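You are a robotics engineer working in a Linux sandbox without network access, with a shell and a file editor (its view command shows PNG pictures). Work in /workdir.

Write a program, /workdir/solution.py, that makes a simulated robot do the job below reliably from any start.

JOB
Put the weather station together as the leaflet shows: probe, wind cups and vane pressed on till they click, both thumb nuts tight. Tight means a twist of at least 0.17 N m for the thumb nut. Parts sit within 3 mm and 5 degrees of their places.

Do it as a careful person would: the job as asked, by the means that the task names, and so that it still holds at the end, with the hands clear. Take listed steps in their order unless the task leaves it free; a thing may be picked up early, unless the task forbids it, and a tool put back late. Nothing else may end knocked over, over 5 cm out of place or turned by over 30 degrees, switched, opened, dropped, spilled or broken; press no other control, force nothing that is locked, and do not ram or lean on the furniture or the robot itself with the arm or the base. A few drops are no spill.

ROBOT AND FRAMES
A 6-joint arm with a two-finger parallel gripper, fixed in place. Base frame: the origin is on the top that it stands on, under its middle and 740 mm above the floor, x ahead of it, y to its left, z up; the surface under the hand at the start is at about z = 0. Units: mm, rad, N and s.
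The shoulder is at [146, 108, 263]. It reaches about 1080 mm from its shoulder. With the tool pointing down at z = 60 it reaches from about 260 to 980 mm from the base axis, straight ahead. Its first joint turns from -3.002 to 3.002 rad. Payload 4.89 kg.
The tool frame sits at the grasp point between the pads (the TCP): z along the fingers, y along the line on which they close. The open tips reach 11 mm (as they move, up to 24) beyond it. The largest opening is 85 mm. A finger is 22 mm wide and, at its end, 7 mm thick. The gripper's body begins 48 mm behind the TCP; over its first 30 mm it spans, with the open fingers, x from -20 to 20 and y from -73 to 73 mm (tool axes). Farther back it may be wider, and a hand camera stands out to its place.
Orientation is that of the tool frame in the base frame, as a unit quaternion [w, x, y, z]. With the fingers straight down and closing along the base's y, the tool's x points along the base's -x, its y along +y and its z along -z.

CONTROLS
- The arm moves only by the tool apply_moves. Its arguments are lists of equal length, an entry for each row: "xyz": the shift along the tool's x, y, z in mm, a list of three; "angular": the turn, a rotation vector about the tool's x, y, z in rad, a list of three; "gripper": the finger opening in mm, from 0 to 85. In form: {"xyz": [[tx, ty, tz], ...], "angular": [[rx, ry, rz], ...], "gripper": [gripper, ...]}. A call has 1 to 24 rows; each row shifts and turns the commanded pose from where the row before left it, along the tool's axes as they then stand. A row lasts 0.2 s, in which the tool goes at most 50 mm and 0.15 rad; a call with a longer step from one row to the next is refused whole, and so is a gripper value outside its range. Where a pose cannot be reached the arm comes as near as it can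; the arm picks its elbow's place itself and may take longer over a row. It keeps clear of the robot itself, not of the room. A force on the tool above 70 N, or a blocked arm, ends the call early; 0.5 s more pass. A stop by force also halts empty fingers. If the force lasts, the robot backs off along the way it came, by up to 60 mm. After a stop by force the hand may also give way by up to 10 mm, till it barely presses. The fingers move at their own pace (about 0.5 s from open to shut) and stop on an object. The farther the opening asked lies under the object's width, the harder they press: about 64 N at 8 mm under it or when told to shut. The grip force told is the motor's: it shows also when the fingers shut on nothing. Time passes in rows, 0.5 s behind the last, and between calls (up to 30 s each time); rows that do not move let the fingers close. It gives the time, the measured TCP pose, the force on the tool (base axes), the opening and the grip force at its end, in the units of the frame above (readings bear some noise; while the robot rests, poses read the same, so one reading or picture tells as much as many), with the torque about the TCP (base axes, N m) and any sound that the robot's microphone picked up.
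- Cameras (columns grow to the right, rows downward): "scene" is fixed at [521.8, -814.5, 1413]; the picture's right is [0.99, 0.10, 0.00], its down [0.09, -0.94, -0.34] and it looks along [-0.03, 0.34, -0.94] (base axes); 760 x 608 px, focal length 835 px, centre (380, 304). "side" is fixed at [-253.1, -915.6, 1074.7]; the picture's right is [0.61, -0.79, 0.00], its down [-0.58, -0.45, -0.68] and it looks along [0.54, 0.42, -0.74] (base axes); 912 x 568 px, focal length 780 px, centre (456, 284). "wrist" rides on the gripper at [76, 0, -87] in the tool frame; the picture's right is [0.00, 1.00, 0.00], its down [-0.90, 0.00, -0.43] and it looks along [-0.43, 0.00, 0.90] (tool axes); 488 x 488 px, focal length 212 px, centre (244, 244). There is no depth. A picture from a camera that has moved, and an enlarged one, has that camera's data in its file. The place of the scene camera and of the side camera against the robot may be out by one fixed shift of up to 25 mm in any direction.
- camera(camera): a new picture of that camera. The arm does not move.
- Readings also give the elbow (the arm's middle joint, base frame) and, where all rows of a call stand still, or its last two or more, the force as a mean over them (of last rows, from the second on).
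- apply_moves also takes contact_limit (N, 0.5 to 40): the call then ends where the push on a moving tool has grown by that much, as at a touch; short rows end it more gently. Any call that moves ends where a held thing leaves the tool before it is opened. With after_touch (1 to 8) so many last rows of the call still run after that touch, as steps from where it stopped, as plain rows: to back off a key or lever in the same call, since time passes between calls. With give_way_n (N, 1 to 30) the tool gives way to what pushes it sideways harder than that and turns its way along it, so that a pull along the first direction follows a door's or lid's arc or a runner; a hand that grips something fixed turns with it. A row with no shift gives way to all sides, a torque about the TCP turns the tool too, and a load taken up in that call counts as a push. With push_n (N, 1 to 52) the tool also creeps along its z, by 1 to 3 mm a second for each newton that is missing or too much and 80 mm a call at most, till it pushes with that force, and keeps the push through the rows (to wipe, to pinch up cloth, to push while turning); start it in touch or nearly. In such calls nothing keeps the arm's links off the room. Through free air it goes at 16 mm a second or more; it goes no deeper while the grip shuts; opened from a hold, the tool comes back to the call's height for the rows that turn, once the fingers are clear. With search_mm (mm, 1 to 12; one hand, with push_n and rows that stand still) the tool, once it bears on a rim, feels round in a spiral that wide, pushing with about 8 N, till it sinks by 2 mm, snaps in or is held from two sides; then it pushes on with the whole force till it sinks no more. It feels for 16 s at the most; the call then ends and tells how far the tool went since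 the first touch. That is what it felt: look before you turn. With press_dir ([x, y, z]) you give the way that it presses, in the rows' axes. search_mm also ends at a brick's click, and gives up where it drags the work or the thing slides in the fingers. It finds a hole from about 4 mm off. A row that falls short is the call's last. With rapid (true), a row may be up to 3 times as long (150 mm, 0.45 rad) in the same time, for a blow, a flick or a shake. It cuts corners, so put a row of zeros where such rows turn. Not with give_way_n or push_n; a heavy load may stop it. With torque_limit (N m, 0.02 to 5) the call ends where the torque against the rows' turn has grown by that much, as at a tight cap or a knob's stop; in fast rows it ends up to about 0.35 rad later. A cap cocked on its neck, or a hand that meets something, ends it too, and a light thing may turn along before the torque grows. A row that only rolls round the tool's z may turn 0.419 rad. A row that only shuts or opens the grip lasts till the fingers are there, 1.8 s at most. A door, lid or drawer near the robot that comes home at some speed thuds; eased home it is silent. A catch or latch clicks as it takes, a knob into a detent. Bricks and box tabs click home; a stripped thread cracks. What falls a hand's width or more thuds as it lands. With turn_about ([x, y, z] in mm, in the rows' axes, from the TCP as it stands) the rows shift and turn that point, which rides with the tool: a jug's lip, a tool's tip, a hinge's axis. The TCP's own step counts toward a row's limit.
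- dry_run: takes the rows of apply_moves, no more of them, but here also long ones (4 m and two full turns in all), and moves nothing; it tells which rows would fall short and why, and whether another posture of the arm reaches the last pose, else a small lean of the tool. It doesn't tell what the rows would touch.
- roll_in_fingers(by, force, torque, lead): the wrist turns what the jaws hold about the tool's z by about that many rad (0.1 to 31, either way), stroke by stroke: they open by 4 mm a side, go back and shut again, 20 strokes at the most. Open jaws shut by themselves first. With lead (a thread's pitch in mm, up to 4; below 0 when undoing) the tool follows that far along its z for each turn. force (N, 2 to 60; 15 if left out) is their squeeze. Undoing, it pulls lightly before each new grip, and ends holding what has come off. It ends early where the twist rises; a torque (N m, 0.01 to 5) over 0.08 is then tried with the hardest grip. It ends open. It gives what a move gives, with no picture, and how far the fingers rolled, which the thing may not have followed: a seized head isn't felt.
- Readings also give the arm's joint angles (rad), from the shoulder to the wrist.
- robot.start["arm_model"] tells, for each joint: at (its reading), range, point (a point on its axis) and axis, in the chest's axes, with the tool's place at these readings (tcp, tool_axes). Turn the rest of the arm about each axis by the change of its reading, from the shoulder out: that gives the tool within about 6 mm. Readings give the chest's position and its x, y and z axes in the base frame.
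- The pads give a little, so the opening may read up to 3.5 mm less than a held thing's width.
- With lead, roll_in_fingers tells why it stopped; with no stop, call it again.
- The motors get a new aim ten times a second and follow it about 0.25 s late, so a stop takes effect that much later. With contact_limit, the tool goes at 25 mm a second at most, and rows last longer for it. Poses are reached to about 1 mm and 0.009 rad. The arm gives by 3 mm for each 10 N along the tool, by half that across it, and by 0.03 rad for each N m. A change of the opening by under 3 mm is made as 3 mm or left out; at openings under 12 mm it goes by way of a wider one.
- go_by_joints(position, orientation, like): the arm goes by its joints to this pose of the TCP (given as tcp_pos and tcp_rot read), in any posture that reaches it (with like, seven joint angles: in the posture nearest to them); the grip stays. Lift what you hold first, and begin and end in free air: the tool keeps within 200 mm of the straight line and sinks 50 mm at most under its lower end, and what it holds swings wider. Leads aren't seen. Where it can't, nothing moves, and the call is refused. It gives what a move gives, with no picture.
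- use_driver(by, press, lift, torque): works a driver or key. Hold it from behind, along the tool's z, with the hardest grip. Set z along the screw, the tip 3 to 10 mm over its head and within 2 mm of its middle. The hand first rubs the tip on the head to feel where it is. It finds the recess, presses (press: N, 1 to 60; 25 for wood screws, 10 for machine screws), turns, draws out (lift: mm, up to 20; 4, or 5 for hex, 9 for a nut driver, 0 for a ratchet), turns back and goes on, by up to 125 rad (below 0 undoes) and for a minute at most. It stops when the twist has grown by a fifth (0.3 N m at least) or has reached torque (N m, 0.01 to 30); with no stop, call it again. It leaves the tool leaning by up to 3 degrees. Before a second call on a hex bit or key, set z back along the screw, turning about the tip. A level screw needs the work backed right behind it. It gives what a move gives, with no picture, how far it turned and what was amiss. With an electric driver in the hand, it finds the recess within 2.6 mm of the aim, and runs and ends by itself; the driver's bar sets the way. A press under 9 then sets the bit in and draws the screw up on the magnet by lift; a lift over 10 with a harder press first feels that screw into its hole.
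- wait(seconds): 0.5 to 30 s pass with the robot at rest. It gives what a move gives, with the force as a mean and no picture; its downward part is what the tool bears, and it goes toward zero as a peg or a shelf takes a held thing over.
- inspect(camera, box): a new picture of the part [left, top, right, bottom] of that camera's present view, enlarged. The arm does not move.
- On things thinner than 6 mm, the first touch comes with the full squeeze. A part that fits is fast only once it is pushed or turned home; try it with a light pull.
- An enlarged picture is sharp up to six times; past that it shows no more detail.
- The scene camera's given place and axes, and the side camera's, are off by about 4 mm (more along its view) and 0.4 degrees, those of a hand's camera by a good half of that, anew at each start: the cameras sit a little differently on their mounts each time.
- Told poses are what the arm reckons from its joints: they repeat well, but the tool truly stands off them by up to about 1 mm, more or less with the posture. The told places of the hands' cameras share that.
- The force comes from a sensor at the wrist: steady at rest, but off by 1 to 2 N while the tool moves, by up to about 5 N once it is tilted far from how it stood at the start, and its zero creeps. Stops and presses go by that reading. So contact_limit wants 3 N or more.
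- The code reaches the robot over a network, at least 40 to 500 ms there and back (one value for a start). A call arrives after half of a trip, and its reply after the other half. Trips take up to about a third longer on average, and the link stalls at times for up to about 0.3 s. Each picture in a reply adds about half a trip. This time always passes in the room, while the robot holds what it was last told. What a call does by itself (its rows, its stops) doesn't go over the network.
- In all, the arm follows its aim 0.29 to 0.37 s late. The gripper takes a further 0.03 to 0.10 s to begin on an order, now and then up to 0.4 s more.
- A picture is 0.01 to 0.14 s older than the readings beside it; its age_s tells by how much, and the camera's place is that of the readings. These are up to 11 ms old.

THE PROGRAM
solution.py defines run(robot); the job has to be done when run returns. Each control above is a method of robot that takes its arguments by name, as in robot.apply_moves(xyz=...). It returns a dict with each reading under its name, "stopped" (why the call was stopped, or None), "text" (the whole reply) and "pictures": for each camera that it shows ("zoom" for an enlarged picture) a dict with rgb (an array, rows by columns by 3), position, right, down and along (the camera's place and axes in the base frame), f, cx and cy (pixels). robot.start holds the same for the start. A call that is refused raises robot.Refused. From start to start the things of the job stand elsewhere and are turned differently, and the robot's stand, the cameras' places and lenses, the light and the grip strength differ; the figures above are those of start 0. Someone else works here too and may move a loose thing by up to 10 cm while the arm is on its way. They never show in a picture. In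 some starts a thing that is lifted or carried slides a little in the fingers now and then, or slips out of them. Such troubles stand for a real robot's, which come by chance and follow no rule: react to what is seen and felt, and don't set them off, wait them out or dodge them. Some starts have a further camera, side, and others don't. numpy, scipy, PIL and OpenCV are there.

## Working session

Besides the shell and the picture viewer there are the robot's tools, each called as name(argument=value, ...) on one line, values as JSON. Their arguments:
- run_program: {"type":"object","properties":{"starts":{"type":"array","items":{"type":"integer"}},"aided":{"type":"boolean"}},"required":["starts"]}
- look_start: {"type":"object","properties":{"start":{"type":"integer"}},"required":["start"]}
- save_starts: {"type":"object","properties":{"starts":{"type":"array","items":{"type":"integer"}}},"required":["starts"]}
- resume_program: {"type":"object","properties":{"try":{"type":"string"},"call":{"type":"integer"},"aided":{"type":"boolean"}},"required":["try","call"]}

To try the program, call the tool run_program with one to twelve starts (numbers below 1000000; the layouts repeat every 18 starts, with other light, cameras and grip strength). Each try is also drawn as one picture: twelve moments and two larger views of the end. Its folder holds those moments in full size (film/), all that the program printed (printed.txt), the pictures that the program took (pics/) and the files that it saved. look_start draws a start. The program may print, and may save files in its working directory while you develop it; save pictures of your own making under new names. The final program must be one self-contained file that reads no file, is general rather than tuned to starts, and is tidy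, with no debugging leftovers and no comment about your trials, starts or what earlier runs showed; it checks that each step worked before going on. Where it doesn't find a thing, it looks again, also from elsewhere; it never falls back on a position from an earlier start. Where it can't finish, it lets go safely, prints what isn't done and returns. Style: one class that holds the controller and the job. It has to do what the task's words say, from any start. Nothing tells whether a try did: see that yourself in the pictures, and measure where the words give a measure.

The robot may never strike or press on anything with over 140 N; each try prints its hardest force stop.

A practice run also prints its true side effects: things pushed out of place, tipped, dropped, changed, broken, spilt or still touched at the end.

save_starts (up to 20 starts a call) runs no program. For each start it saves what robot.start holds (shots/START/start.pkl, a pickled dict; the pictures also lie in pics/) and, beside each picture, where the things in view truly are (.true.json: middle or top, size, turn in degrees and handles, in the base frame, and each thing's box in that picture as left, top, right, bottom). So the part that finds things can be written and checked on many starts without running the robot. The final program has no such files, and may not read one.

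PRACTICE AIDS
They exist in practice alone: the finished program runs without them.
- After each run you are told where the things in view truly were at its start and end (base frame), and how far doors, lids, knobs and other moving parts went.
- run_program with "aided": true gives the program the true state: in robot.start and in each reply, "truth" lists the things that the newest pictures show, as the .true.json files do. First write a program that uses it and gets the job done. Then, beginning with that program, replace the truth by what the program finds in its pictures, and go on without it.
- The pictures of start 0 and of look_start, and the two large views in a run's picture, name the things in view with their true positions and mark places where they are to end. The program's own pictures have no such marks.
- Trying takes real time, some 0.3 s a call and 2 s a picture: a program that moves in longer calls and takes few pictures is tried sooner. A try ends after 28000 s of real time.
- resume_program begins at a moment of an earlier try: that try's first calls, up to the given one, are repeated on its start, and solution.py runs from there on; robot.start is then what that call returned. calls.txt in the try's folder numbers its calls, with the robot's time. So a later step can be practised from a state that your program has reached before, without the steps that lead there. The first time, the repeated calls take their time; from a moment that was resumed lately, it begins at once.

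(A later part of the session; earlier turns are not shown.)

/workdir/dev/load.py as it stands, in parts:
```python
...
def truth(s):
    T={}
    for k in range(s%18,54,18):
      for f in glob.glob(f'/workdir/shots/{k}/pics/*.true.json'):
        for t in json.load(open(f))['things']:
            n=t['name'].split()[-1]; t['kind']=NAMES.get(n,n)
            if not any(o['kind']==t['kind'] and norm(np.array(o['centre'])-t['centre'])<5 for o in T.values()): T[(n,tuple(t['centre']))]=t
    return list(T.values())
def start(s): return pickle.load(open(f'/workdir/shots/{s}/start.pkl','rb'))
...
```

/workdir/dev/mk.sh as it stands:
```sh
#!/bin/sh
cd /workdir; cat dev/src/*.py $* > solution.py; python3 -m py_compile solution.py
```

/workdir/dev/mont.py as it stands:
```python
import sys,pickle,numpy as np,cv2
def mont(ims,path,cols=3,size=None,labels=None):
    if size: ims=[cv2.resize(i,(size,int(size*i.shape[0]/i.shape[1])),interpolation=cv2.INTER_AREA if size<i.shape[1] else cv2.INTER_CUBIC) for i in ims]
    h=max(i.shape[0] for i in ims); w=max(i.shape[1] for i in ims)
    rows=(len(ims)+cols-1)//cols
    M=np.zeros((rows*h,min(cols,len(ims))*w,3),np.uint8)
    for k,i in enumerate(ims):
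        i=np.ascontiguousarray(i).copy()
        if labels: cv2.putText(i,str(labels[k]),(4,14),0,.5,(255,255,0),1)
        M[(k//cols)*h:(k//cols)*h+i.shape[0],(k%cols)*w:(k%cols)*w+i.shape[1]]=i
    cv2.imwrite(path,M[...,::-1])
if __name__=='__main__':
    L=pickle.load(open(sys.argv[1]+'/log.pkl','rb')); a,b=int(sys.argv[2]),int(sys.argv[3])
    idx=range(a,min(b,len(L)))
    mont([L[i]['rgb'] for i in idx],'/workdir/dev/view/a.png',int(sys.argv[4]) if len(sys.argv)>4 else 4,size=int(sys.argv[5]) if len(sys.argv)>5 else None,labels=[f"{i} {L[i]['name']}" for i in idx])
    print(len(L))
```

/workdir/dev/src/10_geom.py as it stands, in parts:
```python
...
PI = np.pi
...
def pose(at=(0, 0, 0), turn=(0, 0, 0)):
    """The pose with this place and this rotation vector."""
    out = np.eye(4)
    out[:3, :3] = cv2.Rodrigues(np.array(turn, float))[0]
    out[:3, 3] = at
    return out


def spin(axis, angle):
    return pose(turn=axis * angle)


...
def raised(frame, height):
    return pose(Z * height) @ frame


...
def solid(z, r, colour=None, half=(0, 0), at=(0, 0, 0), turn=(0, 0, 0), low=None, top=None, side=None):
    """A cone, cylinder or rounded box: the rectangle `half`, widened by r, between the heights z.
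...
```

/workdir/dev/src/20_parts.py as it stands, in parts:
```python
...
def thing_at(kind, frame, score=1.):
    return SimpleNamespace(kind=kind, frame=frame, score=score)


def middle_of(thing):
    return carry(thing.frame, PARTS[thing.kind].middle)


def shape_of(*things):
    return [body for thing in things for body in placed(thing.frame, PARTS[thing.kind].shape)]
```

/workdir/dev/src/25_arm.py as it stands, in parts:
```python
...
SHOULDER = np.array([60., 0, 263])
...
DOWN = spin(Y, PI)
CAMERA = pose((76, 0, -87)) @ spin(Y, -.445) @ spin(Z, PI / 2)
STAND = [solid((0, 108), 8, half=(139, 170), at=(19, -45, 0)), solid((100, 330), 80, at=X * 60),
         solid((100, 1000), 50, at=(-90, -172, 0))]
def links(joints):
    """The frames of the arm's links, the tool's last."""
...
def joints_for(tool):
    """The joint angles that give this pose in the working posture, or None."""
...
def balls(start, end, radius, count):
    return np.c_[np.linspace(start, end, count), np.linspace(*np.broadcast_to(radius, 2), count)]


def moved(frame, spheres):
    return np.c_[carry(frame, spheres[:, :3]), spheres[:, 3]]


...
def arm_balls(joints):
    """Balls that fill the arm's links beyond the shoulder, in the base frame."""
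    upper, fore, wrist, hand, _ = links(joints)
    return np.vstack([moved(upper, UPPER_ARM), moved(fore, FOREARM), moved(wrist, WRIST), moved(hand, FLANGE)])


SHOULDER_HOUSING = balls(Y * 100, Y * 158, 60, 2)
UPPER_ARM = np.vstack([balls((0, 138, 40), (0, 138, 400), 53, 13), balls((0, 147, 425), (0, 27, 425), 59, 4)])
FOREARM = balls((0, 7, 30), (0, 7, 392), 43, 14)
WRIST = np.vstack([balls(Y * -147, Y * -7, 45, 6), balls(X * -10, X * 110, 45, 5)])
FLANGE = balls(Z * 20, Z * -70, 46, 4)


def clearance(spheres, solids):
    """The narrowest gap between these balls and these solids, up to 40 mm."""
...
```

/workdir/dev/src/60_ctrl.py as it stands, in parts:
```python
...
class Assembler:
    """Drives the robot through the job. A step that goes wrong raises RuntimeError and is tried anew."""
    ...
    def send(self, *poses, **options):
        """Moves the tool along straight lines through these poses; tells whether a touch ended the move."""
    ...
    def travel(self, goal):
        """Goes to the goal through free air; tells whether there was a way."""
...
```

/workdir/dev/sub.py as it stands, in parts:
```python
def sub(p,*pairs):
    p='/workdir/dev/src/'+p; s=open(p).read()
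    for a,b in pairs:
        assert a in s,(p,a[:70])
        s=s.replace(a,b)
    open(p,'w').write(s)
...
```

View /workdir/dev/view/a.png

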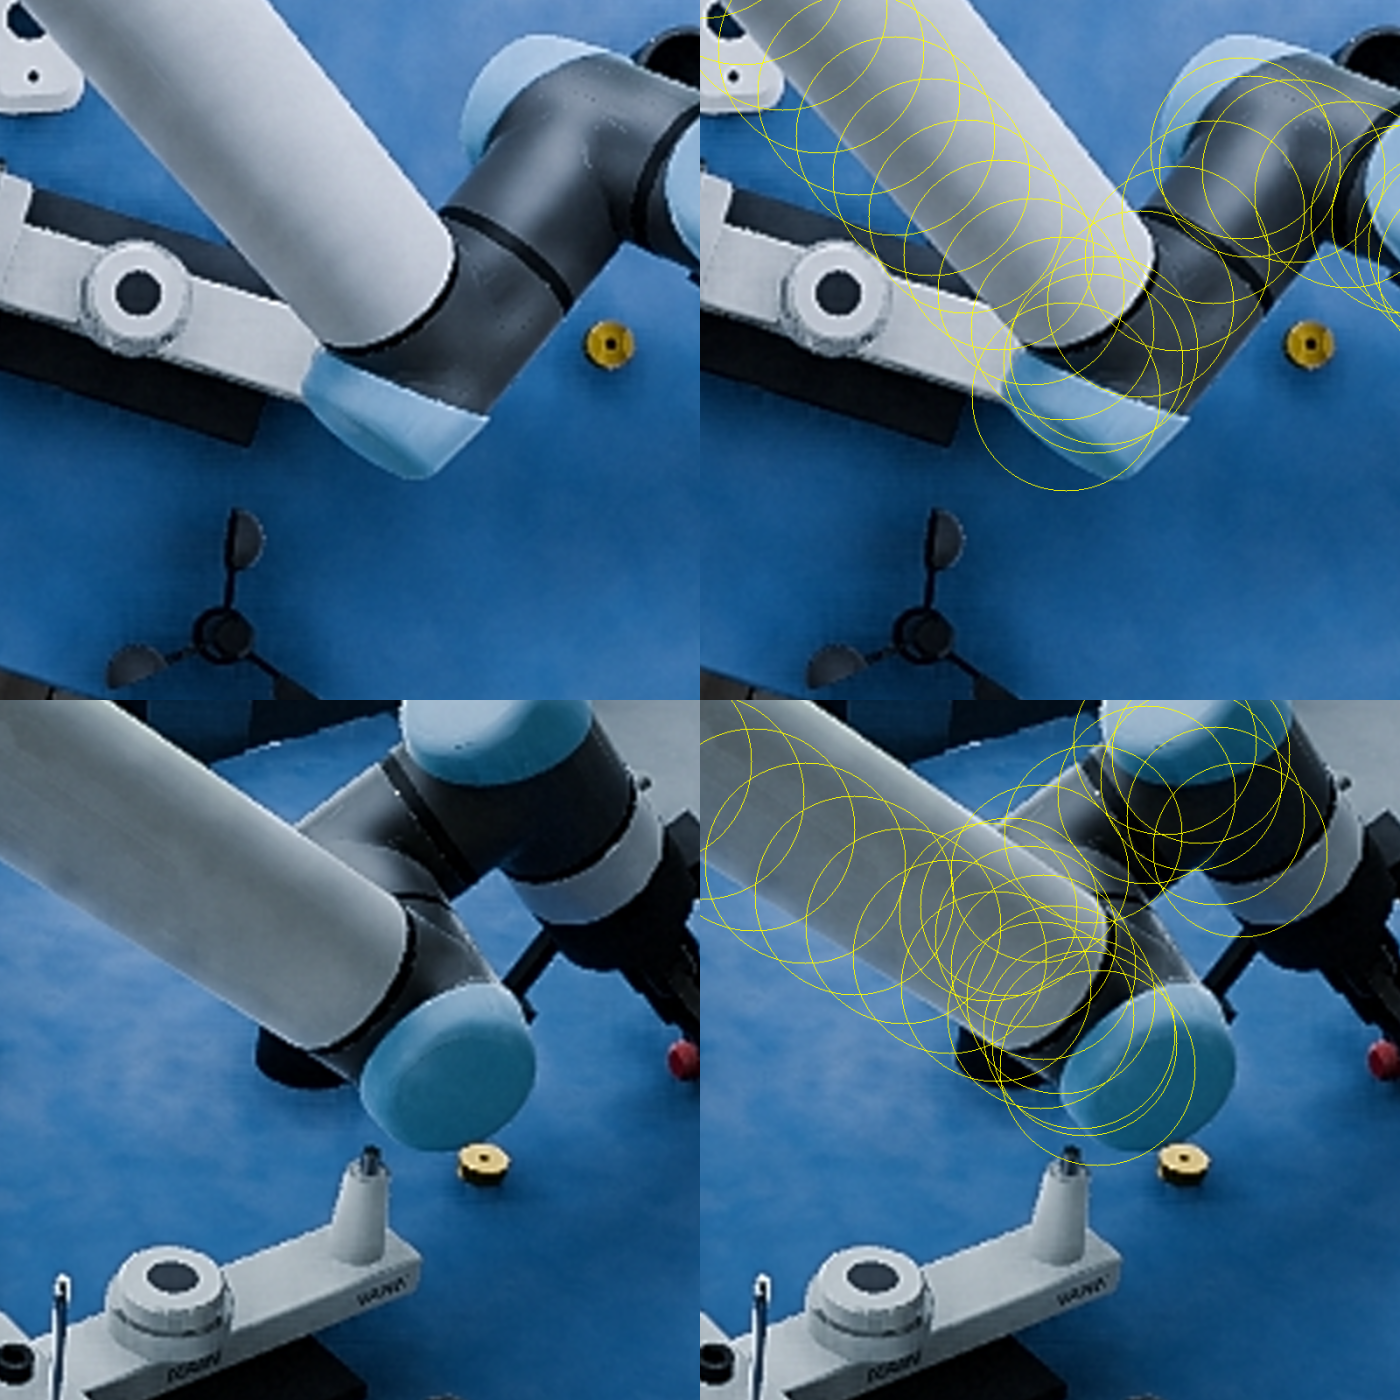

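```bash
cd /workdir
cat dev/t_plan.py; cat > dev/d6.py <<'EOF'
exec(open('/workdir/dev/load.py').read())
np.set_printoptions(suppress=True,precision=2)
for L in range(18):
    T=truth(L); lf=[t for t in T if t['kind']=='leaflet']; st=[t for t in T if t['kind']=='station'][0]
    j1=[start(s)['joint angles'][0] for s in (L,L+18,L+36)]
    if not lf: print(L,'none',j1); continue
    t=lf[0]; F=pose((*t['centre'][:2],0),Z*np.radians(t['yaw']))
    th=thing_at('leaflet',F); F=pose((np.array(t['centre'])-middle_of(th))*(1,1,0))@F; th.frame=F
    gaps=[(clearance(moved(spin(Z,0)@pose(SHOULDER,Z*a),SHOULDER_HOUSING),shape_of(th)),a) for a in np.arange(-2.9,2.9,.05)]
    blocked=[a for g,a in gaps if g<0]
    b=[np.arctan2(x['centre'][1],x['centre'][0]-60) for x in T if x['kind'] not in('leaflet','holder')]
    print(L,'leaf bearing',round(np.arctan2(t['centre'][1],t['centre'][0]-60),2),'r',round(np.hypot(t['centre'][1],t['centre'][0]-60)),'gap',round(min(gaps)[0]),'blocked',np.round(blocked[:1]+blocked[-1:],2),'start j1',j1,'things',np.round([min(b),max(b)],2),'side' , ['side' in start(s)['pictures'] for s in (L,L+18,L+36)])
EOF
python3 dev/d6.py
```

```text
exec(open('/workdir/dev/load.py').read())
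SC=pickle.load(open('/workdir/dev/scenes.pkl','rb'))
class Fake:
    Refused=KeyError
    def __init__(s,L): s.start=start(L)
class Dry(Assembler):
    def send(self,*poses,**o):
        self.tool=poses[-1]
        if o.get('contact_limit')==3: self.tool=raised(self.tool,10)
        j=joints_for(self.tool)
        if j is None: print('   unreachable',self.tool[:3,3].round())
        else: self.joints=j
        self.width=self.opening
        return o.get('contact_limit')==3
    def measure(self,*a,**k): return True
    def look_closely(self,t): pass
    def calibrate(self): pass
def setup(L):
    A=Dry(Fake(L)); th=[thing_at(t.kind,t.frame.copy()) for t in SC[L]]
    A.station=[t for t in th if t.kind=='station'][0]; A.leaflet=([t for t in th if t.kind=='leaflet']+[None])[0]; A.things=[t for t in th if t.kind in LOOSE]
    if L==9: A.leaflet.frame=pose((337,330,0),Z*np.radians(58))
    if L==4: A.leaflet.frame=pose((20,20,0))@A.leaflet.frame
    if L==9: A.things.append(thing_at('probe',pose((391,-43,7.5),Z*np.radians(32))@spin(X,PI/2)@pose(Z*-23)))
    A.home=A.station.frame[:3,3]; A.overview=make_view(A.robot.start['pictures']['scene']); A.overview.bare=colour_maps(A.overview)['table']>0; A.send(raised(A.tool,100))
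    return A
if __name__=='__main__':
  for L in eval(sys.argv[1]):
    A=setup(L); out=[]; t0=time.time()
    for st in STEPS:
        c=[t for t in A.things if t.kind==st.kind]
        if not c: out.append(f'{st.kind}:absent'); continue
        t=min(c,key=lambda t:remoteness(middle_of(t)))
        for k in range(3):
            if not A.look_down_at(np.append(middle_of(t)[:2],8),270,[A.station]): out.append(f'{st.kind}:NOLOOK')
            if lean_of(A.tool)<2.5: out.append(f'{st.kind}:oblique')
            p=A.plan(t,A.seats(st),st.rise)
            if p: break
            if A.plan(t,A.parking(t.kind),0): out.append(f'{st.kind}:PARK'); break
            m=middle_of(t)
            try: (A.drag(t) or A.uncover(t) or out.append('UNCOVER')); out.append(f'{st.kind}:DRAG{(middle_of(t)-m)[:2].round()}lean{np.degrees(PI-lean_of(A.tool)):.0f}')
            except RuntimeError as e: out.append(f'{st.kind}:STUCK {e}'); break
        if p:
            A.opening=A.width=p.opening
            if not A.travel(backed(t.frame@p.grasp,APPROACH)): out.append(f'{st.kind}:NOWAY')
            a,b=np.degrees(PI-lean_of(t.frame@p.grasp)),np.degrees(PI-lean_of(p.target@p.grasp))
            if a>7 or b>7: out.append(f'{st.kind}:{a:.0f}/{b:.0f}'+('' if st.kind not in('probe','vane') else '^' if (p.target@p.grasp)[2,0]>0 else 'v'))
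        A.things=[o for o in A.things if o is not t]
        if p:
            A.held=thing_at(t.kind,inverse(p.grasp)); A.opening=A.width=PARTS[t.kind].width
            if not A.travel(A.holding_at(raised(p.target,st.rise+15))): out.append(f'{st.kind}:NOCARRY')
            A.held=None
        A.fitted.append(thing_at(st.kind,st.seat))
    print(L,f'{time.time()-t0:.0f}s',' '.join(out),flush=True)
0 leaf bearing 0.07 r 494 gap 40 blocked [] start j1 [-0.675, -0.063, -0.894] things [-1.45 -0.14] side [True, True, True]
1 leaf bearing -0.75 r 621 gap 40 blocked [] start j1 [-0.019, -0.03, -0.71] things [-1.19  0.08] side [True, True, True]
2 none [-0.459, -0.497, -0.543]
3 leaf bearing 0.99 r 405 gap 18 blocked [] start j1 [0.045, 0.794, -0.894] things [-0.94  0.79] side [True, True, True]
4 leaf bearing 0.95 r 380 gap -18 blocked [-0.4   0.05] start j1 [0.52, 0.52, 0.522] things [-1.17  0.63] side [True, True, True]
5 leaf bearing -1.8 r 447 gap 28 blocked [] start j1 [-2.023, -1.97, -1.998] things [-1.42 -0.29] side [True, True, True]
6 leaf bearing -1.77 r 455 gap 40 blocked [] start j1 [-0.733, -0.632, -1.778] things [-1.42 -0.24] side [True, True, True]
7 leaf bearing 1.09 r 493 gap 40 blocked [] start j1 [0.564, -0.175, -0.719] things [-0.92  0.73] side [True, True, True]
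8 leaf bearing 0.99 r 443 gap 29 blocked [] start j1 [-0.545, 0.71, -0.752] things [-1.03  0.61] side [True, True, True]
9 leaf bearing 0.94 r 368 gap -54 blocked [-0.7   0.05] start j1 [0.569, 0.567, 0.503] things [-1.29  0.55] side [True, True, True]
10 leaf bearing 1.02 r 420 gap 5 blocked [] start j1 [0.201, 0.201, 0.202] things [-0.89  0.7 ] side [True, True, True]
11 leaf bearing 0.98 r 417 gap 12 blocked [] start j1 [-0.731, -1.15, 0.251] things [-1.26  0.67] side [True, True, True]
12 leaf bearing 0.94 r 524 gap 40 blocked [] start j1 [0.009, 0.668, -0.55] things [-0.83  0.66] side [True, True, True]
13 leaf bearing 0.94 r 418 gap 16 blocked [] start j1 [-0.253, -0.703, 0.007] things [-0.89  0.67] side [True, True, True]
14 none [-0.127, 0.25, -0.26]
15 leaf bearing -1.7 r 523 gap 40 blocked [] start j1 [-1.271, -0.925, -1.367] things [-1.38 -0.23] side [True, True, True]
16 leaf bearing 1.13 r 382 gap 25 blocked [] start j1 [0.326, -0.642, 0.044] things [-1.07  0.62] side [True, True, True]
17 leaf bearing 0.96 r 500 gap 40 blocked [] start j1 [0.579, -0.396, 0.367] things [-0.97  0.64] side [True, True, True]
```

```bash
cd /workdir && cat dev/sub.py && cat dev/src/40_detect.py && sed -n 1,113p dev/src/30_vision.py
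```

```text
def sub(p,*pairs):
    p='/workdir/dev/src/'+p; s=open(p).read()
    for a,b in pairs:
        assert a in s,(p,a[:70])
        s=s.replace(a,b)
    open(p,'w').write(s)
def cut(p,a,b,new):
    p='/workdir/dev/src/'+p; s=open(p).read(); i=s.index(a); j=s.index(b,i) if b else len(s)
    open(p,'w').write(s[:i]+new+s[j:])


# ---------------------------------------------------------------- finding things by colour and outline

def blank_out(view, spheres, solids):
    """Marks the pixels that these balls and solids cover as showing nothing of use."""
    for ball, pixel in zip(spheres, project(view, spheres[:, :3])):
        depth = (ball[:3] - view.frame[:3, 3]) @ view.frame[:3, 2]
        if depth > ball[3]:
            cv2.circle(view.shown, tuple(pixel.astype(int)), int(ball[3] * view.f / depth), 0, -1)
    for body in solids:
        if carry(inverse(view.frame), corners(body))[:, 2].min() > 30:
            cv2.fillConvexPoly(view.shown, cv2.convexHull(project(view, corners(body)).astype(np.int32)), 0)


def colour_maps(view):
    """Which pixels have each of the parts' colours, judged against the blue table round them."""
    image = cv2.GaussianBlur(view.rgb.astype(np.float32), (0, 0), .6) + 6
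    red, green, blue = cv2.split(image)
    warmth, hue = (red - blue) / (red + blue), (green - blue) / np.maximum(red - blue, 1)
    bare = (warmth < -.16) & (blue > green) & (view.shown > 0)
    if bare.mean() < .01:
        bare = warmth <= np.percentile(warmth, 5)
    bare &= blue > .6 * np.percentile(blue[bare], 60)
    usual = np.median(image[bare], 0)
    for _ in range(3):
        weight = bare.astype(np.float32)
        table = ((cv2.blur(image * weight[..., None], (81, 81)) + .02 * usual)
                 / (cv2.blur(weight, (81, 81))[..., None] + .02))
        redder, greener, light = cv2.split(image / table)
        tint = np.log(redder / light)
        bare = (tint < .14) & (warmth < -.08) & (light > .65) & (view.shown > 0)
    grey = (warmth > -.22) & (warmth < .07) & (tint > .17)
    white = grey & (greener > 1.15)
    black = (light < .52) & (warmth < .1) & (red < .42 * table[..., 2])
    maps = {"shown": view.shown > 0, "table": (tint < .2) & (warmth < -.08) & ~black, "black": black, "white": white,
            "collar": white, "dark": ~white & (light < .9), "bore": ~white & (light < .7),
            "paper": grey & (red > .42 * table[..., 2]),
            "steel": (warmth < .1) & (tint > .15), "cell": ~white & (warmth < -.08),
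            "red": (warmth > .12) & (hue < .17), "orange": (warmth > .06) & (hue > .17) & (hue < .62),
            "brass": (warmth > .045) & (hue > .55) & (hue < 1.6)}
    return {name: mask * view.shown for name, mask in maps.items()}


def overhead(view, maps, centre, radius, pixel):
    """The colour maps as a camera at the same place would see them looking straight down."""
    eye = view.frame[:3, 3]
    size = int(2 * radius / pixel)
    top = SimpleNamespace(frame=pose(eye, X * PI), f=eye[2] / pixel, pixel=pixel,
                          centre=size / 2 + (eye[:2] - centre[:2]) * (1, -1) / pixel)
    ground = back_project(top, np.stack(np.meshgrid(np.arange(size), np.arange(size)), -1), 0)
    source = project(view, ground).astype(np.float32)
    blur = max(.3, .4 * pixel * view.f / norm(eye - centre))
    top.maps = {name: cv2.remap(cv2.GaussianBlur(mask, (0, 0), blur), source, None, cv2.INTER_LINEAR)
                for name, mask in maps.items()}
    return top


def template(top, kind, frame):
    """The regions of each colour that a part covers, and the table round it; with their upper left pixel."""
    shape = PARTS[kind].shape
    hulls = carry(frame, PARTS[kind].hulls)
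    outlines = project(top, hulls)
    ring = int(np.clip(PARTS[kind].radius / 7, 7, 30) / top.pixel)
    low = np.floor(outlines.min((0, 1))).astype(int) - ring - 2
    high = np.ceil(outlines.max((0, 1))).astype(int) + ring + 3
    names = sorted({body.colour for body in shape if body.colour})
    canvas = np.zeros(np.minimum(high - low, 400)[::-1], np.uint8)
    for k in np.argsort(hulls[..., 2].max(1).round(1), kind="stable"):
        label = 2 + names.index(shape[k].colour) if shape[k].colour else 1
        cv2.fillConvexPoly(canvas, cv2.convexHull(((outlines[k] - low) * 16).astype(np.int32)), label, shift=4)
    away = cv2.distanceTransform((canvas == 0).astype(np.uint8), cv2.DIST_L2, 3)
    regions = {name: canvas == 2 + k for k, name in enumerate(names)}
    regions["table"] = (away > 0) & (away <= ring)
    return {name: mask.astype(np.float32) for name, mask in regions.items() if mask.any()}, low


def slide_template(top, kind, frame, reach):
    """The best score of a part shifted by up to `reach` mm on the table, and its pose there."""
    regions, low = template(top, kind, frame)
    colour, span = PARTS[kind].colour, int(reach / top.pixel) + 1
    if colour not in regions or "table" not in regions:
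        return 0., frame
    size = tuple(int(n) + 2 * span for n in regions["table"].shape[::-1])

    def share(name, region):
        window = cv2.warpAffine(top.maps[name], np.c_[np.eye(2), span - low], size)
        return np.clip(cv2.matchTemplate(window, region, cv2.TM_CCORR) / region.sum(), 0, 1)

    ring = regions.pop("table")
    shown = np.maximum(share("shown", ring), .5)
    score = np.minimum(share("table", ring) / shown / .6, 1) * np.maximum(1 - share(colour, ring) / shown, 0) ** 1.5
    for name, region in regions.items():
        shown = share("shown", region)
        agrees = share(name, region) / np.maximum(shown, .6)
        score = score * (agrees * (.85 + .15 * shown) if name == colour else .3 + .7 * agrees)
    row, column = np.unravel_index(score.argmax(), score.shape)
    shift = np.array([column - span, span - row, 0]) * top.pixel
    return score[row, column], pose(shift * (1 - carry(frame, PARTS[kind].middle)[2] / top.frame[2, 3])) @ frame


def seeds(top, kind, count):
    """Places where the part's colour is dense and there is table round it."""
    model = PARTS[kind]
    size = int(model.radius / top.pixel) | 1
    lure = cv2.GaussianBlur(top.maps[model.colour], (0, 0), size / 2.5)
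    lure *= cv2.blur(top.maps["table"], (3 * size, 3 * size)) ** (1 if kind == "leaflet" else 3)
    for _ in range(count):
        _, best, _, spot = cv2.minMaxLoc(lure)
        if best < .012:
            return
        yield back_project(top, spot, carry(model.rests[0], model.middle)[2])
        cv2.circle(lure, spot, size, 0, -1)


def best_pose(top, kind, rests, spot, suits):
    """The score and pose of the best way in which a part can lie near this spot."""
    model = PARTS[kind]

    def turned(frame, angle):
        pivot = pose(carry(frame, model.middle))
        return pivot @ spin(Z, angle) @ inverse(pivot) @ frame

    def best_of(frames, reach):
        return max((slide_template(top, kind, frame, reach) for frame in frames if suits(frame)),
                   key=lambda result: result[0], default=(0, None))

    frames = []
    for rest in rests:
        start = pose((spot - carry(rest, model.middle)) * (1, 1, 0)) @ rest
        period = model.period if abs(rest[2, 2]) > .99 else 2 * PI
        frames += [turned(start, angle) for angle in np.arange(0, max(period, .1), PI / 12)]
    score, frame = best_of(frames, .6 * model.radius)
    for step in (.09, .03):
        if score > .2 and len(frames) > 1:
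            score, frame = best_of([turned(frame, k * step) for k in range(-2, 3)], 2 * step * model.radius)
    return score, frame


def outline(view, thing):
    """The pixels that a thing covers in a view."""
    mask = np.zeros(view.shown.shape, np.uint8)
    for body, points in zip(PARTS[thing.kind].shape, project(view, carry(thing.frame, PARTS[thing.kind].hulls))):
        if body.colour:
            cv2.fillConvexPoly(mask, cv2.convexHull(points.round().astype(np.int32)), 1)
    return mask > 0


def detect(view, kinds, centre, radius, suits=lambda frame: True, fallen=None):
    """The things of these kinds that a view shows within `radius` of a point, best first."""
    maps, tops, found, kept = colour_maps(view), {}, [], []
    for kind in kinds:
        pixel = {"leaflet": 8, "station": 4}.get(kind, 2.5 if PARTS[kind].radius > 40 else 1.5)
        if pixel not in tops:
            tops[pixel] = overhead(view, maps, centre, radius + 50 * pixel, pixel)
        rests = PARTS[kind].rests + PARTS[kind].falls * (kind == fallen)
        for spot in seeds(tops[pixel], kind, 14 if kind == "probe" else 9):
            if norm((spot - centre)[:2]) < radius + PARTS[kind].radius:
                score, frame = best_pose(tops[pixel], kind, rests, spot, suits)
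                if score > .38:
                    found.append(thing_at(kind, frame, score))
    claimed = np.zeros(view.shown.shape, bool)
    for thing in sorted(found, key=lambda thing: -thing.score):
        mask = outline(view, thing)
        if (mask & claimed).sum() < .15 * mask.sum():
            claimed |= mask
            kept.append(thing)
    return [thing for thing in kept if norm((middle_of(thing) - centre)[:2]) < radius]


# ---------------------------------------------------------------- pictures and edges

def make_view(picture, fix=np.eye(4)):
    """A picture with its camera; `fix` is the camera's true pose in its told frame."""
    told = pose(picture["position"], Rotation.from_matrix(
        np.array([picture["right"], picture["down"], picture["along"]]).T).as_rotvec())
    return SimpleNamespace(rgb=np.ascontiguousarray(picture["rgb"][..., :3]), told=told, frame=told @ fix,
                           f=picture["f"], centre=np.array([picture["cx"], picture["cy"]]) - .5,
                           shown=np.ones(picture["rgb"].shape[:2], np.float32), hiders=[], slopes={})


def project(view, points, frame=None):
    local = carry(inverse(view.frame if frame is None else frame), points)
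    return view.centre + view.f * local[..., :2] / np.maximum(local[..., 2:], 1)


def back_project(view, pixels, height):
    """Where the rays through these pixels meet the level plane at this height."""
    flat = (np.asarray(pixels, float) - view.centre) / view.f
    rays = np.concatenate([flat, np.ones(flat.shape[:-1] + (1,))], -1) @ view.frame[:3, :3].T
    return view.frame[:3, 3] + rays * (height - view.frame[2, 3]) / np.minimum(rays[..., 2:], -1e-3)


def in_picture(view, pixels, border=2):
    return ((pixels >= border) & (pixels < np.array(view.rgb.shape[1::-1]) - border - 1)).all(-1)


def edge_strength(view, pixels, normals, tones, blur):
    """The step of colour across the normals at these pixels (rows: edges, columns: trial places)."""
    if blur not in view.slopes:
        image = cv2.GaussianBlur(np.sqrt(view.rgb.astype(np.float32) + 6) * 16, (0, 0), blur)
        view.slopes[blur] = [cv2.Sobel(image, cv2.CV_32F, dx, 1 - dx, ksize=1) * 1.25 * blur for dx in (1, 0)]
    maps = pixels.astype(np.float32)
    normals = normals.astype(np.float32)
    step = sum(cv2.remap(slope, maps, None, cv2.INTER_LINEAR) * normals[..., i, None]
               for i, slope in enumerate(view.slopes[blur]))
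    signed = np.maximum(-tones[:, None] * step.mean(-1), 0)
    return np.where(tones[:, None] == 0, np.sqrt((step ** 2).mean(-1)), signed)


def visible_edges(view, solids, frame):
    """The edge samples of a shape that the view shows, with their pixels and normals there."""
    eye = carry(inverse(frame), view.frame[:3, 3])
    rows = edges_of(solids, eye)
    index = np.flatnonzero(in_picture(view, project(view, carry(frame, rows[:, :3])), 4))
    index = index[in_sight(rows[index, :3], eye, solids)]
    index = index[in_sight(carry(frame, rows[index, :3]), view.frame[:3, 3], view.hiders, 1.)]
    rows = rows[index]
    pixels, ahead, outward = (project(view, carry(frame, rows[:, :3] + .2 * shift))
                              for shift in (0, rows[:, 3:6], rows[:, 6:9]))
    normals = unit((ahead - pixels)[:, ::-1] * (1, -1))
    normals *= np.where((normals * (outward - pixels)).sum(1) < 0, -1, 1)[:, None]
    scale = view.f / norm(rows[:, :3] - eye)
    return SimpleNamespace(points=rows[:, :3], tones=rows[:, 9], pixels=pixels, normals=normals, scale=scale,
                           index=index, eye=eye)


def match_edges(view, solids, frame, reach):
    """Moves each visible edge sample to the best colour step within `reach` mm across it."""
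    seen = visible_edges(view, solids, frame)
    seen.weight = np.zeros(len(seen.points))
    if len(seen.points):
        span = max(3, int(reach * np.median(seen.scale) + 1.5))
        offsets = np.arange(-span, span + 1.)
        trial = seen.pixels[:, None] + seen.normals[:, None] * offsets[:, None]
        step = edge_strength(view, trial, seen.normals[:, None], seen.tones, 1.2)
        peak = (step[:, 1:-1] >= step[:, :-2]) & (step[:, 1:-1] > step[:, 2:])
        merit = peak * np.sqrt(step[:, 1:-1]) * np.exp(-.6 * (offsets[1:-1] / span) ** 2)
        best, row = merit.argmax(1) + 1, np.arange(len(step))
        left, middle, right = step[row, best - 1], step[row, best], step[row, best + 1]
        shift = offsets[best] + np.clip(.5 * (left - right) / np.minimum(left - 2 * middle + right, -1e-6), -1, 1)
        seen.pixels = seen.pixels + seen.normals * shift[:, None]
        seen.weight = peak[row, best - 1] * np.clip((middle - 3) / 22, 0, 1)
    return seen


def fit_edges(views, solids, locate, spread, slack):
    """Fits parameters, zero at first and good to `spread`, to the edges in the views.

    locate(parameters, view) gives the poses of the shape and of the camera; at first the edges lie within
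    `slack` mm of their places. Returns the parameters and the share of the edges that were found in place.
    """
    spread = np.array(spread, float)
    guess, share = np.zeros(len(spread)), 0.
    for reach in np.geomspace(1.3 * slack, .5, 4 + int(np.log2(slack))):
        matches = []
        for view in views:
            frame, camera = locate(guess * spread, view)
            matches.append(match_edges(altered(view, frame=camera), solids, frame, reach))
        weight = np.concatenate([seen.weight for seen in matches])
        if (weight > 0).sum() < 12:
            return guess * spread, 0.

        def misses(values):
            out = []
            for each, seen in zip(views, matches):
                shape, camera = locate(values * spread, each)
                off = project(each, carry(shape, seen.points), camera) - seen.pixels
                out.append((off * seen.normals).sum(1) / seen.scale)
            return np.concatenate(out)

        miss, grain = misses(guess), 1 / np.concatenate([seen.scale for seen in matches])
        slope = np.array([misses(guess + 1e-3 * way) - miss for way in np.eye(len(guess))]).T * 1e3
        step = np.zeros(len(guess))
        for width in reach * np.array([1, .6, .4, .3, .25, .25]):
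            trust = weight / (1 + ((miss + slope @ step) / np.maximum(width, grain / 2)) ** 2) ** 2 / .3 ** 2
            matrix = slope.T @ (trust[:, None] * slope) + np.eye(len(guess))
            step = -np.linalg.solve(matrix, slope.T @ (trust * miss) + guess)
        guess = guess + step
        share = np.mean((weight > .1) & (np.abs(miss + slope @ step) < np.maximum(.3, grain)))
    return guess * spread, share
```

```bash
cd /workdir && cat dev/src/10_geom.py; python3 - <<'EOF'
import sys; sys.path.insert(0,'/workdir/dev')
from mont import mont
from PIL import Image
import numpy as np
ims=[np.array(Image.open(f'/workdir/shots/{s}/pics/000_{c}.png').convert('RGB')) for s,c in((9,'side'),(9,'scene'),(4,'side'),(5,'side'),(0,'side'),(27,'side'))]
mont(ims,'/workdir/dev/view/a.png',2,800)
EOF
```

```text
"""Assembles the weather station: probe, louver plates, lid, thumb nuts, funnel, cups and vane.

Parts are found by colour and outline, measured by fitting their edges in enlarged pictures of
the hand camera, measured again in the fingers, and set in place by touch.
Lengths are in mm, angles in rad, forces in N; poses are 4 x 4 matrices.
"""
from contextlib import suppress
from functools import lru_cache
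from itertools import islice, product
from types import SimpleNamespace

import cv2
import numpy as np
from scipy.spatial.distance import cdist
from scipy.spatial.transform import Rotation

PI = np.pi
X, Y, Z = np.eye(3)
COMPASS = np.array([(np.cos(angle), np.sin(angle), 0) for angle in (np.arange(16) + .5) * PI / 8])


def altered(record, **changes):
    return SimpleNamespace(**{**vars(record), **changes})


# ---------------------------------------------------------------- poses

def pose(at=(0, 0, 0), turn=(0, 0, 0)):
    """The pose with this place and this rotation vector."""
    out = np.eye(4)
    out[:3, :3] = cv2.Rodrigues(np.array(turn, float))[0]
    out[:3, 3] = at
    return out


def spin(axis, angle):
    return pose(turn=axis * angle)


def inverse(frame):
    out = np.eye(4)
    out[:3, :3] = frame[:3, :3].T
    out[:3, 3] = -frame[:3, :3].T @ frame[:3, 3]
    return out


def carry(frame, points):
    return np.asarray(points, float) @ frame[:3, :3].T + frame[:3, 3]


def turn_of(frame):
    return Rotation.from_matrix(frame[:3, :3]).as_rotvec()


def yaw_of(frame):
    return np.arctan2(frame[1, 0], frame[0, 0])


def lean_of(frame):
    """The angle between a frame's z and the vertical."""
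    return np.arccos(np.clip(frame[2, 2], -1, 1))


def wrap(angle, period=2 * PI):
    return (angle + period / 2) % period - period / 2


def norm(vector):
    return np.linalg.norm(vector, axis=-1)


def unit(vector):
    return vector / np.maximum(norm(vector), 1e-9)[..., None]


def apart(a, b):
    return norm(a[:3, 3] - b[:3, 3])


def raised(frame, height):
    return pose(Z * height) @ frame


def backed(tool, distance):
    return tool @ pose(Z * -distance)


def nudged(frame, pivot, values):
    """The frame shifted by values[:3] and turned by values[3:], along and about the axes of `pivot`."""
    return pivot @ pose(values[:3], values[3:6]) @ inverse(pivot) @ frame


def by_pose(function):
    """Wraps a function of a pose so that it is worked out only once for each pose."""
    known = {}

    def lookup(frame):
        key = (frame.round(2) + 0.).tobytes()
        if key not in known:
            known[key] = function(frame)
        return known[key]

    return lookup


def between(a, b, share):
    out = a @ pose(turn=share * turn_of(inverse(a) @ b))
    out[:3, 3] = a[:3, 3] + share * (b[:3, 3] - a[:3, 3])
    return out


# ---------------------------------------------------------------- shapes

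def solid(z, r, colour=None, half=(0, 0), at=(0, 0, 0), turn=(0, 0, 0), low=None, top=None, side=None):
    """A cone, cylinder or rounded box: the rectangle `half`, widened by r, between the heights z.

    low, top and side mark its lower rim, upper rim and flanks as edges to be looked for:
    -1 darker inside than outside, 1 lighter inside, 0 any change of colour.
    """
    z, r, frame = np.broadcast_to(z, 2).astype(float), np.broadcast_to(r, 2).astype(float), pose(at, turn)
    return SimpleNamespace(z=z, r=r, colour=colour, half=np.array(half, float), frame=frame, low=low, top=top, side=side,
                           middle=carry(frame, Z * z.mean()), size=np.hypot(norm(half) + r.max(), np.ptp(z) / 2))


def bar(start, end, r, **looks):
    """A solid that runs from one point to another."""
    way = np.subtract(end, start, dtype=float)
    turn = unit(np.cross(Z, way)) * np.arccos(way[2] / norm(way))
    return solid((0, norm(way)), r, at=start, turn=turn, **looks)


def rim(body, end, count=48):
    """Points, tangents and outward directions round one end of a solid, in the solid's frame."""
    angle = (np.arange(count) + .5) * 2 * PI / count
    out = np.c_[np.cos(angle), np.sin(angle), 0 * angle]
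    corner = np.r_[body.half, 0]
    points = np.sign(out) * corner + body.r[end] * out
    if body.half.any():
        share = np.linspace(-.95, .95, count // 3)[:, None]
        points, out = [points[1::3]], [out[1::3]]
        for way, along in ((X, Y), (-X, Y), (Y, X), (-Y, X)):
            points.append(way * (corner + body.r[end]) + share * along * corner)
            out.append(way + 0 * share)
        points, out = np.vstack(points), np.vstack(out)
    return points + Z * body.z[end], np.cross(Z, out), out


def flanks(body, eye):
    """Points, tangents and outward directions on the two outlines of a cone seen from the eye."""
    slope = (body.r[1] - body.r[0]) / (body.z[1] - body.z[0])
    radius = body.r[0] + slope * (eye[2] - body.z[0])
    spread = np.arccos(np.clip(radius / max(norm(eye[:2]), 1e-6), -1, 1))
    share = np.tile(np.linspace(.08, .92, 10), 2)[:, None]
    angle = np.arctan2(eye[1], eye[0]) + np.repeat([spread, -spread], 10)
    out = np.c_[np.cos(angle), np.sin(angle), 0 * angle]
    points = out * (body.r[0] + share * np.ptp(body.z) * slope) + Z * (body.z[0] + share * np.ptp(body.z))
    return points, unit(Z + slope * out), out


def corners(body):
    """Points whose convex hull is the solid."""
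    ends = [np.sign(COMPASS) * np.append(body.half, 0) + r * COMPASS + Z * z for z, r in zip(body.z, body.r)]
    return carry(body.frame, np.vstack(ends))


def depth_in(body, points):
    """Roughly how far points lie inside a solid; below zero they are outside."""
    local = carry(inverse(body.frame), points)
    over = np.abs(local[..., :2]) - body.half
    across = norm(np.maximum(over, 0)) + np.minimum(over.max(-1), 0) - np.interp(local[..., 2], body.z, body.r)
    along = np.maximum(body.z[0] - local[..., 2], local[..., 2] - body.z[1])
    return -np.hypot(np.maximum(across, 0), np.maximum(along, 0)) - np.minimum(np.maximum(across, along), 0)


def placed(frame, solids):
    return [altered(body, frame=frame @ body.frame, middle=carry(frame, body.middle)) for body in solids]


def edges_of(solids, eye):
    """The marked edges as rows of point, tangent, outward direction and tone."""
    rows = []
    for body in solids:
        found = [(rim(body, end), tone) for end, tone in enumerate((body.low, body.top)) if tone is not None]
        if body.side is not None:
            found.append((flanks(body, carry(inverse(body.frame), eye)), body.side))
        turn = body.frame[:3, :3].T
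        rows += [np.c_[carry(body.frame, p), t @ turn, o @ turn, np.full(len(p), tone)] for (p, t, o), tone in found]
    return np.vstack(rows)


def in_sight(points, eye, solids, margin=0.):
    """Which points no solid hides from the eye."""
    steps = np.r_[.6, 1.2, 2, 3, np.arange(4.5, 40, 2), np.arange(40, 130, 4)]
    toward = unit(eye - points)
    rays = points[:, None] + toward[:, None] * steps[:, None]
    seen = np.ones(len(points), bool)
    for body in solids:
        if np.ptp(body.z) > 0:
            near = seen & (norm(np.cross(body.middle - points, toward)) < body.size + margin)
            if near.any():
                seen[near] = depth_in(body, rays[near]).max(1) < .05 - margin
    return seen
```

View /workdir/dev/view/a.png

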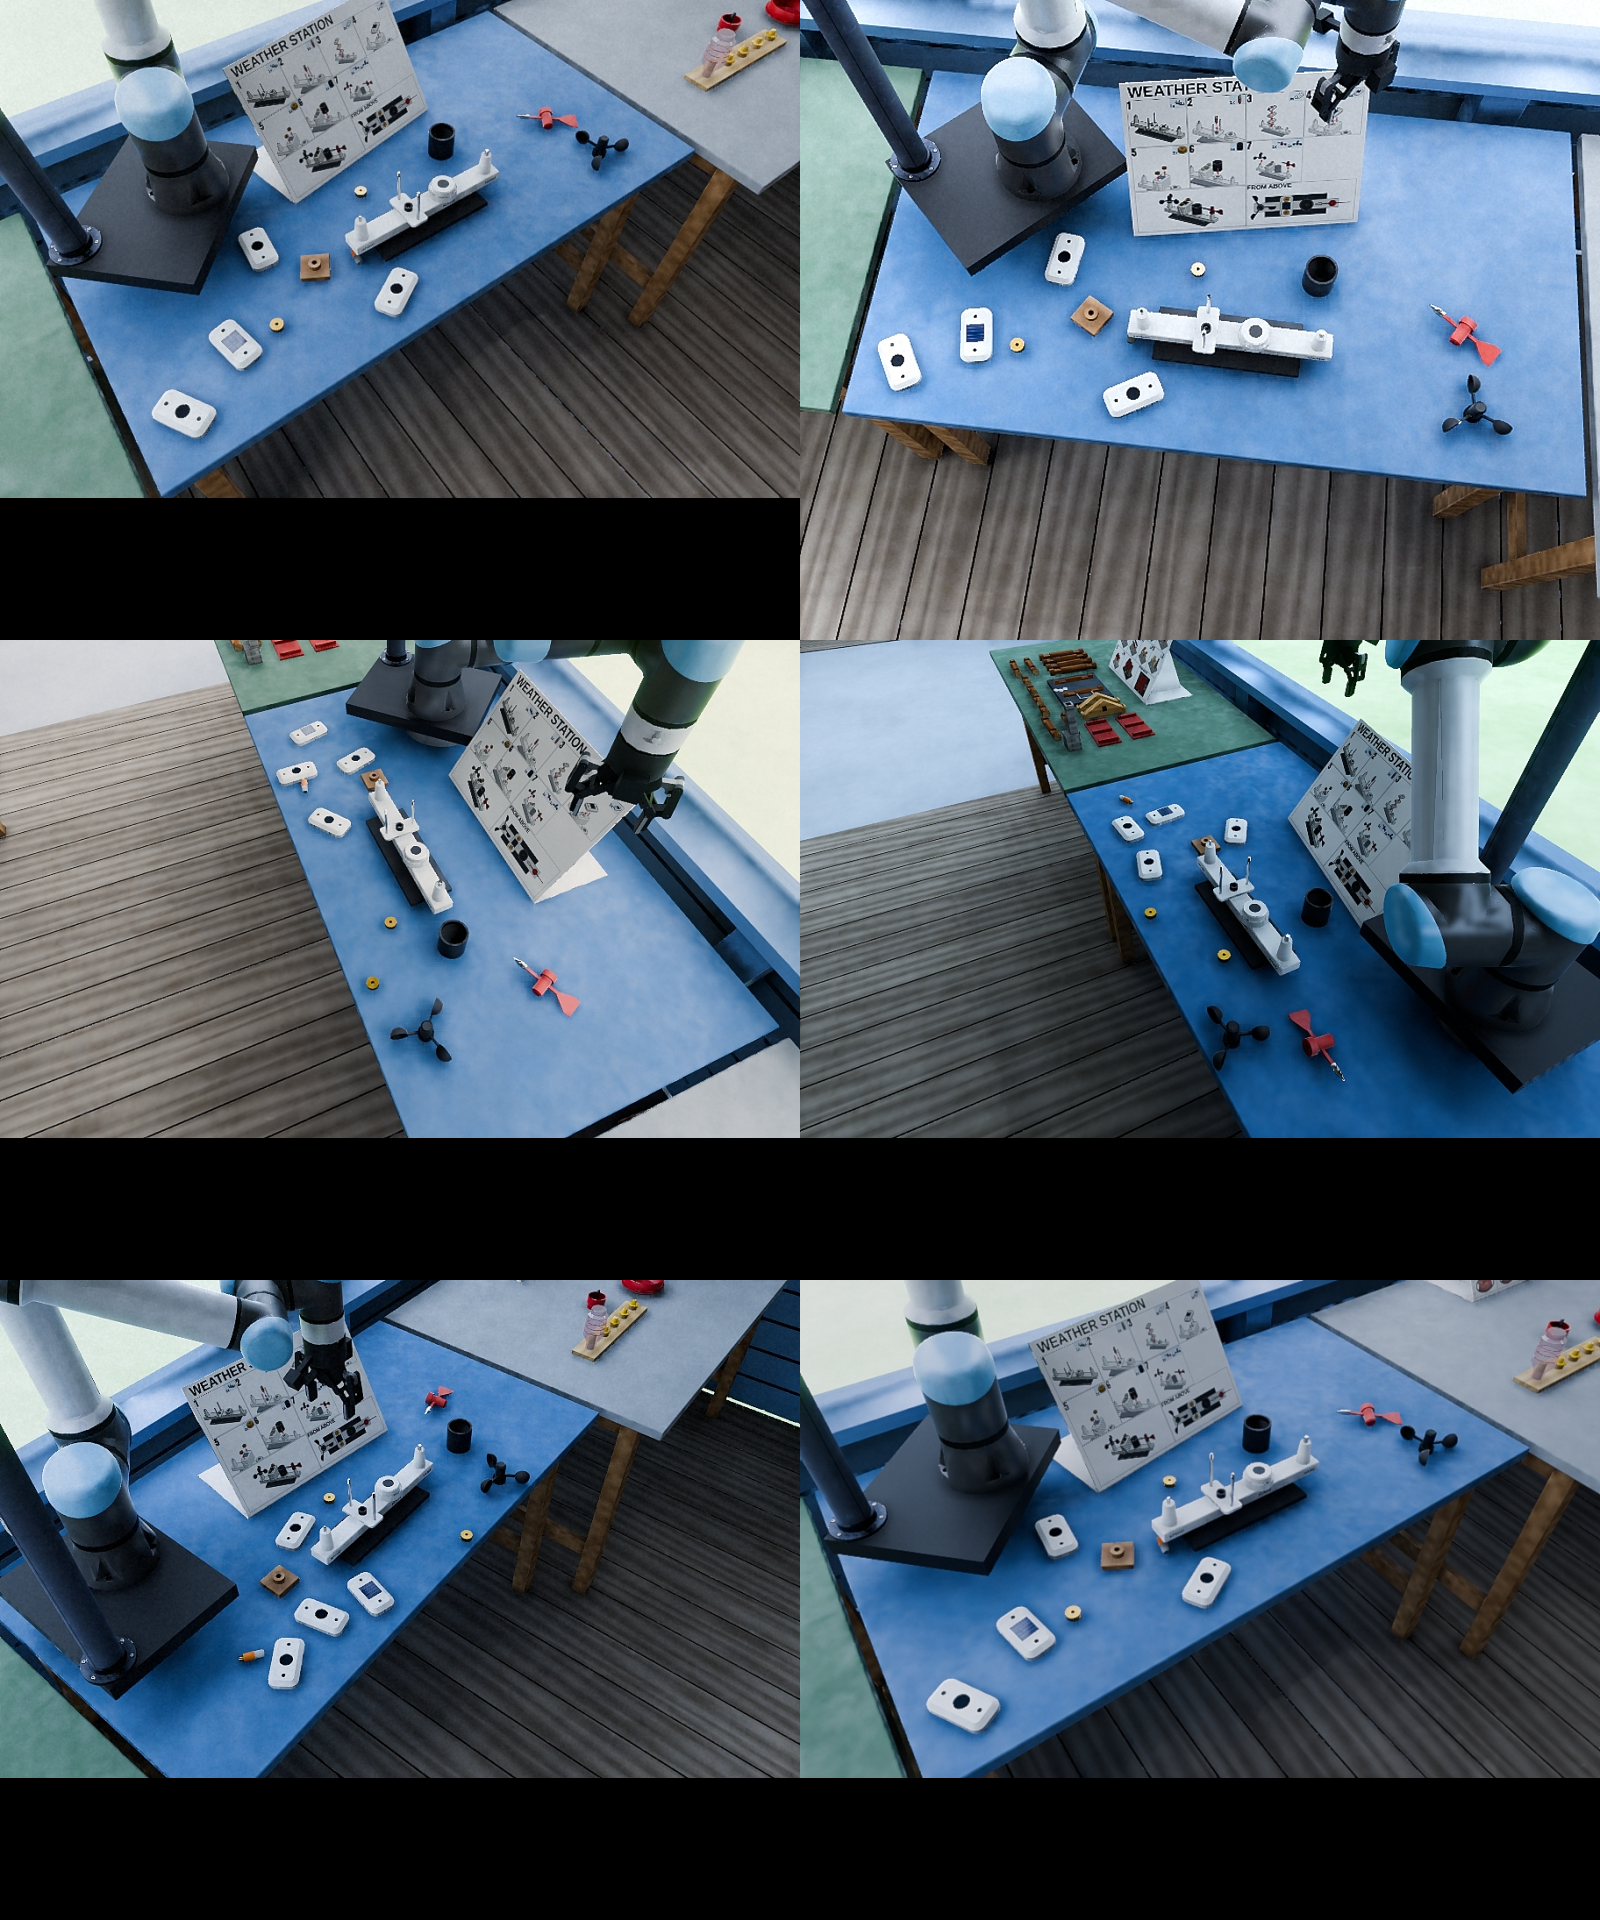

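```bash
cd /workdir && cp -r dev/src dev/src_027 && python3 - <<'EOF'
exec(open('/workdir/dev/sub.py').read())
sub('25_arm.py',
('''    """Balls that fill the arm's links beyond the shoulder, in the base frame."""
    upper, fore, wrist, hand, _ = links(joints)
    return np.vstack([moved(upper, UPPER_ARM), moved(fore, FOREARM), moved(wrist, WRIST), moved(hand, FLANGE)])
''','''    """Balls that fill the arm's links beyond the shoulder, in the base frame."""
    return np.vstack([moved(link, spheres) for link, spheres in zip(links(joints), (UPPER_ARM, FOREARM, WRIST, FLANGE))])
'''),
('''UPPER_ARM = np.vstack([balls((0, 138, 40), (0, 138, 400), 53, 13), balls((0, 147, 425), (0, 27, 425), 59, 4)])
FOREARM = balls((0, 7, 30), (0, 7, 392), 43, 14)
WRIST = np.vstack([balls(Y * -147, Y * -7, 45, 6), balls(X * -10, X * 110, 45, 5)])
FLANGE = balls(Z * 20, Z * -70, 46, 4)
''','''UPPER_ARM = np.vstack([balls((0, 138, 70), (0, 138, 400), 56, 12), balls((0, 147, 425), (0, 27, 425), 61, 4)])
FOREARM = balls((0, 7, 30), (0, 7, 392), 61, 13)
WRIST = np.vstack([balls(Y * -147, Y * -7, (61, 54), 6), balls(X * -20, X * 110, 54, 5)])
FLANGE = balls(Z * 25, Z * -70, (54, 47), 4)
'''),
('solid((100, 330), 80, at=X * 60)','solid((100, 330), (80, 62), at=X * 60)'))
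EOF
time python3 dev/t_plan.py "range(0,9)" & python3 dev/t_plan.py "range(9,18)"; wait
```

```text
0 6s probe:53/37v plate:12/12 vane:50/51v
9 8s probe:oblique UNCOVER probe:DRAG[0. 0.]lean14 probe:53/37v plate:DRAG[128. -25.]lean34 wheel:12/12 vane:54/44v
1 6s probe:48/44^ vane:54/44v
10 5s probe:PARK vane:32/75^
2 6s probe:53/37v plate:DRAG[108. -72.]lean23 lid:12/12 vane:32/75^
11 7s probe:53/37v plate:12/12 wheel:12/12 vane:57/44v
3 6s probe:35/58^ plate:18/18 vane:40/58v
12 5s probe:53/37v plate:32/32 vane:54/44v
13 5s probe:53/44v plate:18/18 vane:24/90^
4 7s probe:53/37v plate:12/12 wheel:12/12 vane:47/51v
14 6s probe:48/44v vane:23/90^
5 5s probe:PARK vane:PARK
15 6s probe:53/37v lid:DRAG[-25. 128.]lean11 vane:54/44v
6 6s probe:54/37v plate:DRAG[ 25. 128.]lean11 lid:18/18 nut:25/25 vane:54/44v
16 7s probe:35/58^ plate:12/12 plate:12/12 wheel:12/12 vane:40/58v
7 7s probe:48/44v plate:12/12 wheel:12/12 vane:23/75^
8 6s probe:53/37v vane:44/58^
17 6s probe:53/44v plate:25/25 lid:DRAG[  72. -108.]lean11 wheel:12/12 vane:11/90^
real	0m55.646s
user	0m54.785s
sys	0m0.182s
```

```bash
cd /workdir && cat > dev/e9.py <<'EOF'

def run(robot):
    A=Assembler(robot)
    A.send(raised(A.tool,480-A.tool[2,3]))
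    robot.camera(camera='wrist')
    for p,yaw,lean in (((450,350,480),2.35,.9),((600,480,420),3.4,1.0),((600,480,420),3.9,1.1)):
        best=None
        for r in (0,PI):
            g=pose(p)@spin(Z,yaw)@spin(Y,-lean)@DOWN@spin(Z,r); j=joints_for(g)
            if j is not None and (best is None or g[2,0]>best[2,0]): best=g
        if best is not None:
            print(A.travel(best)); robot.camera(camera='wrist')
EOF
dev/mk.sh dev/e9.py
```

```text
(no output)
```

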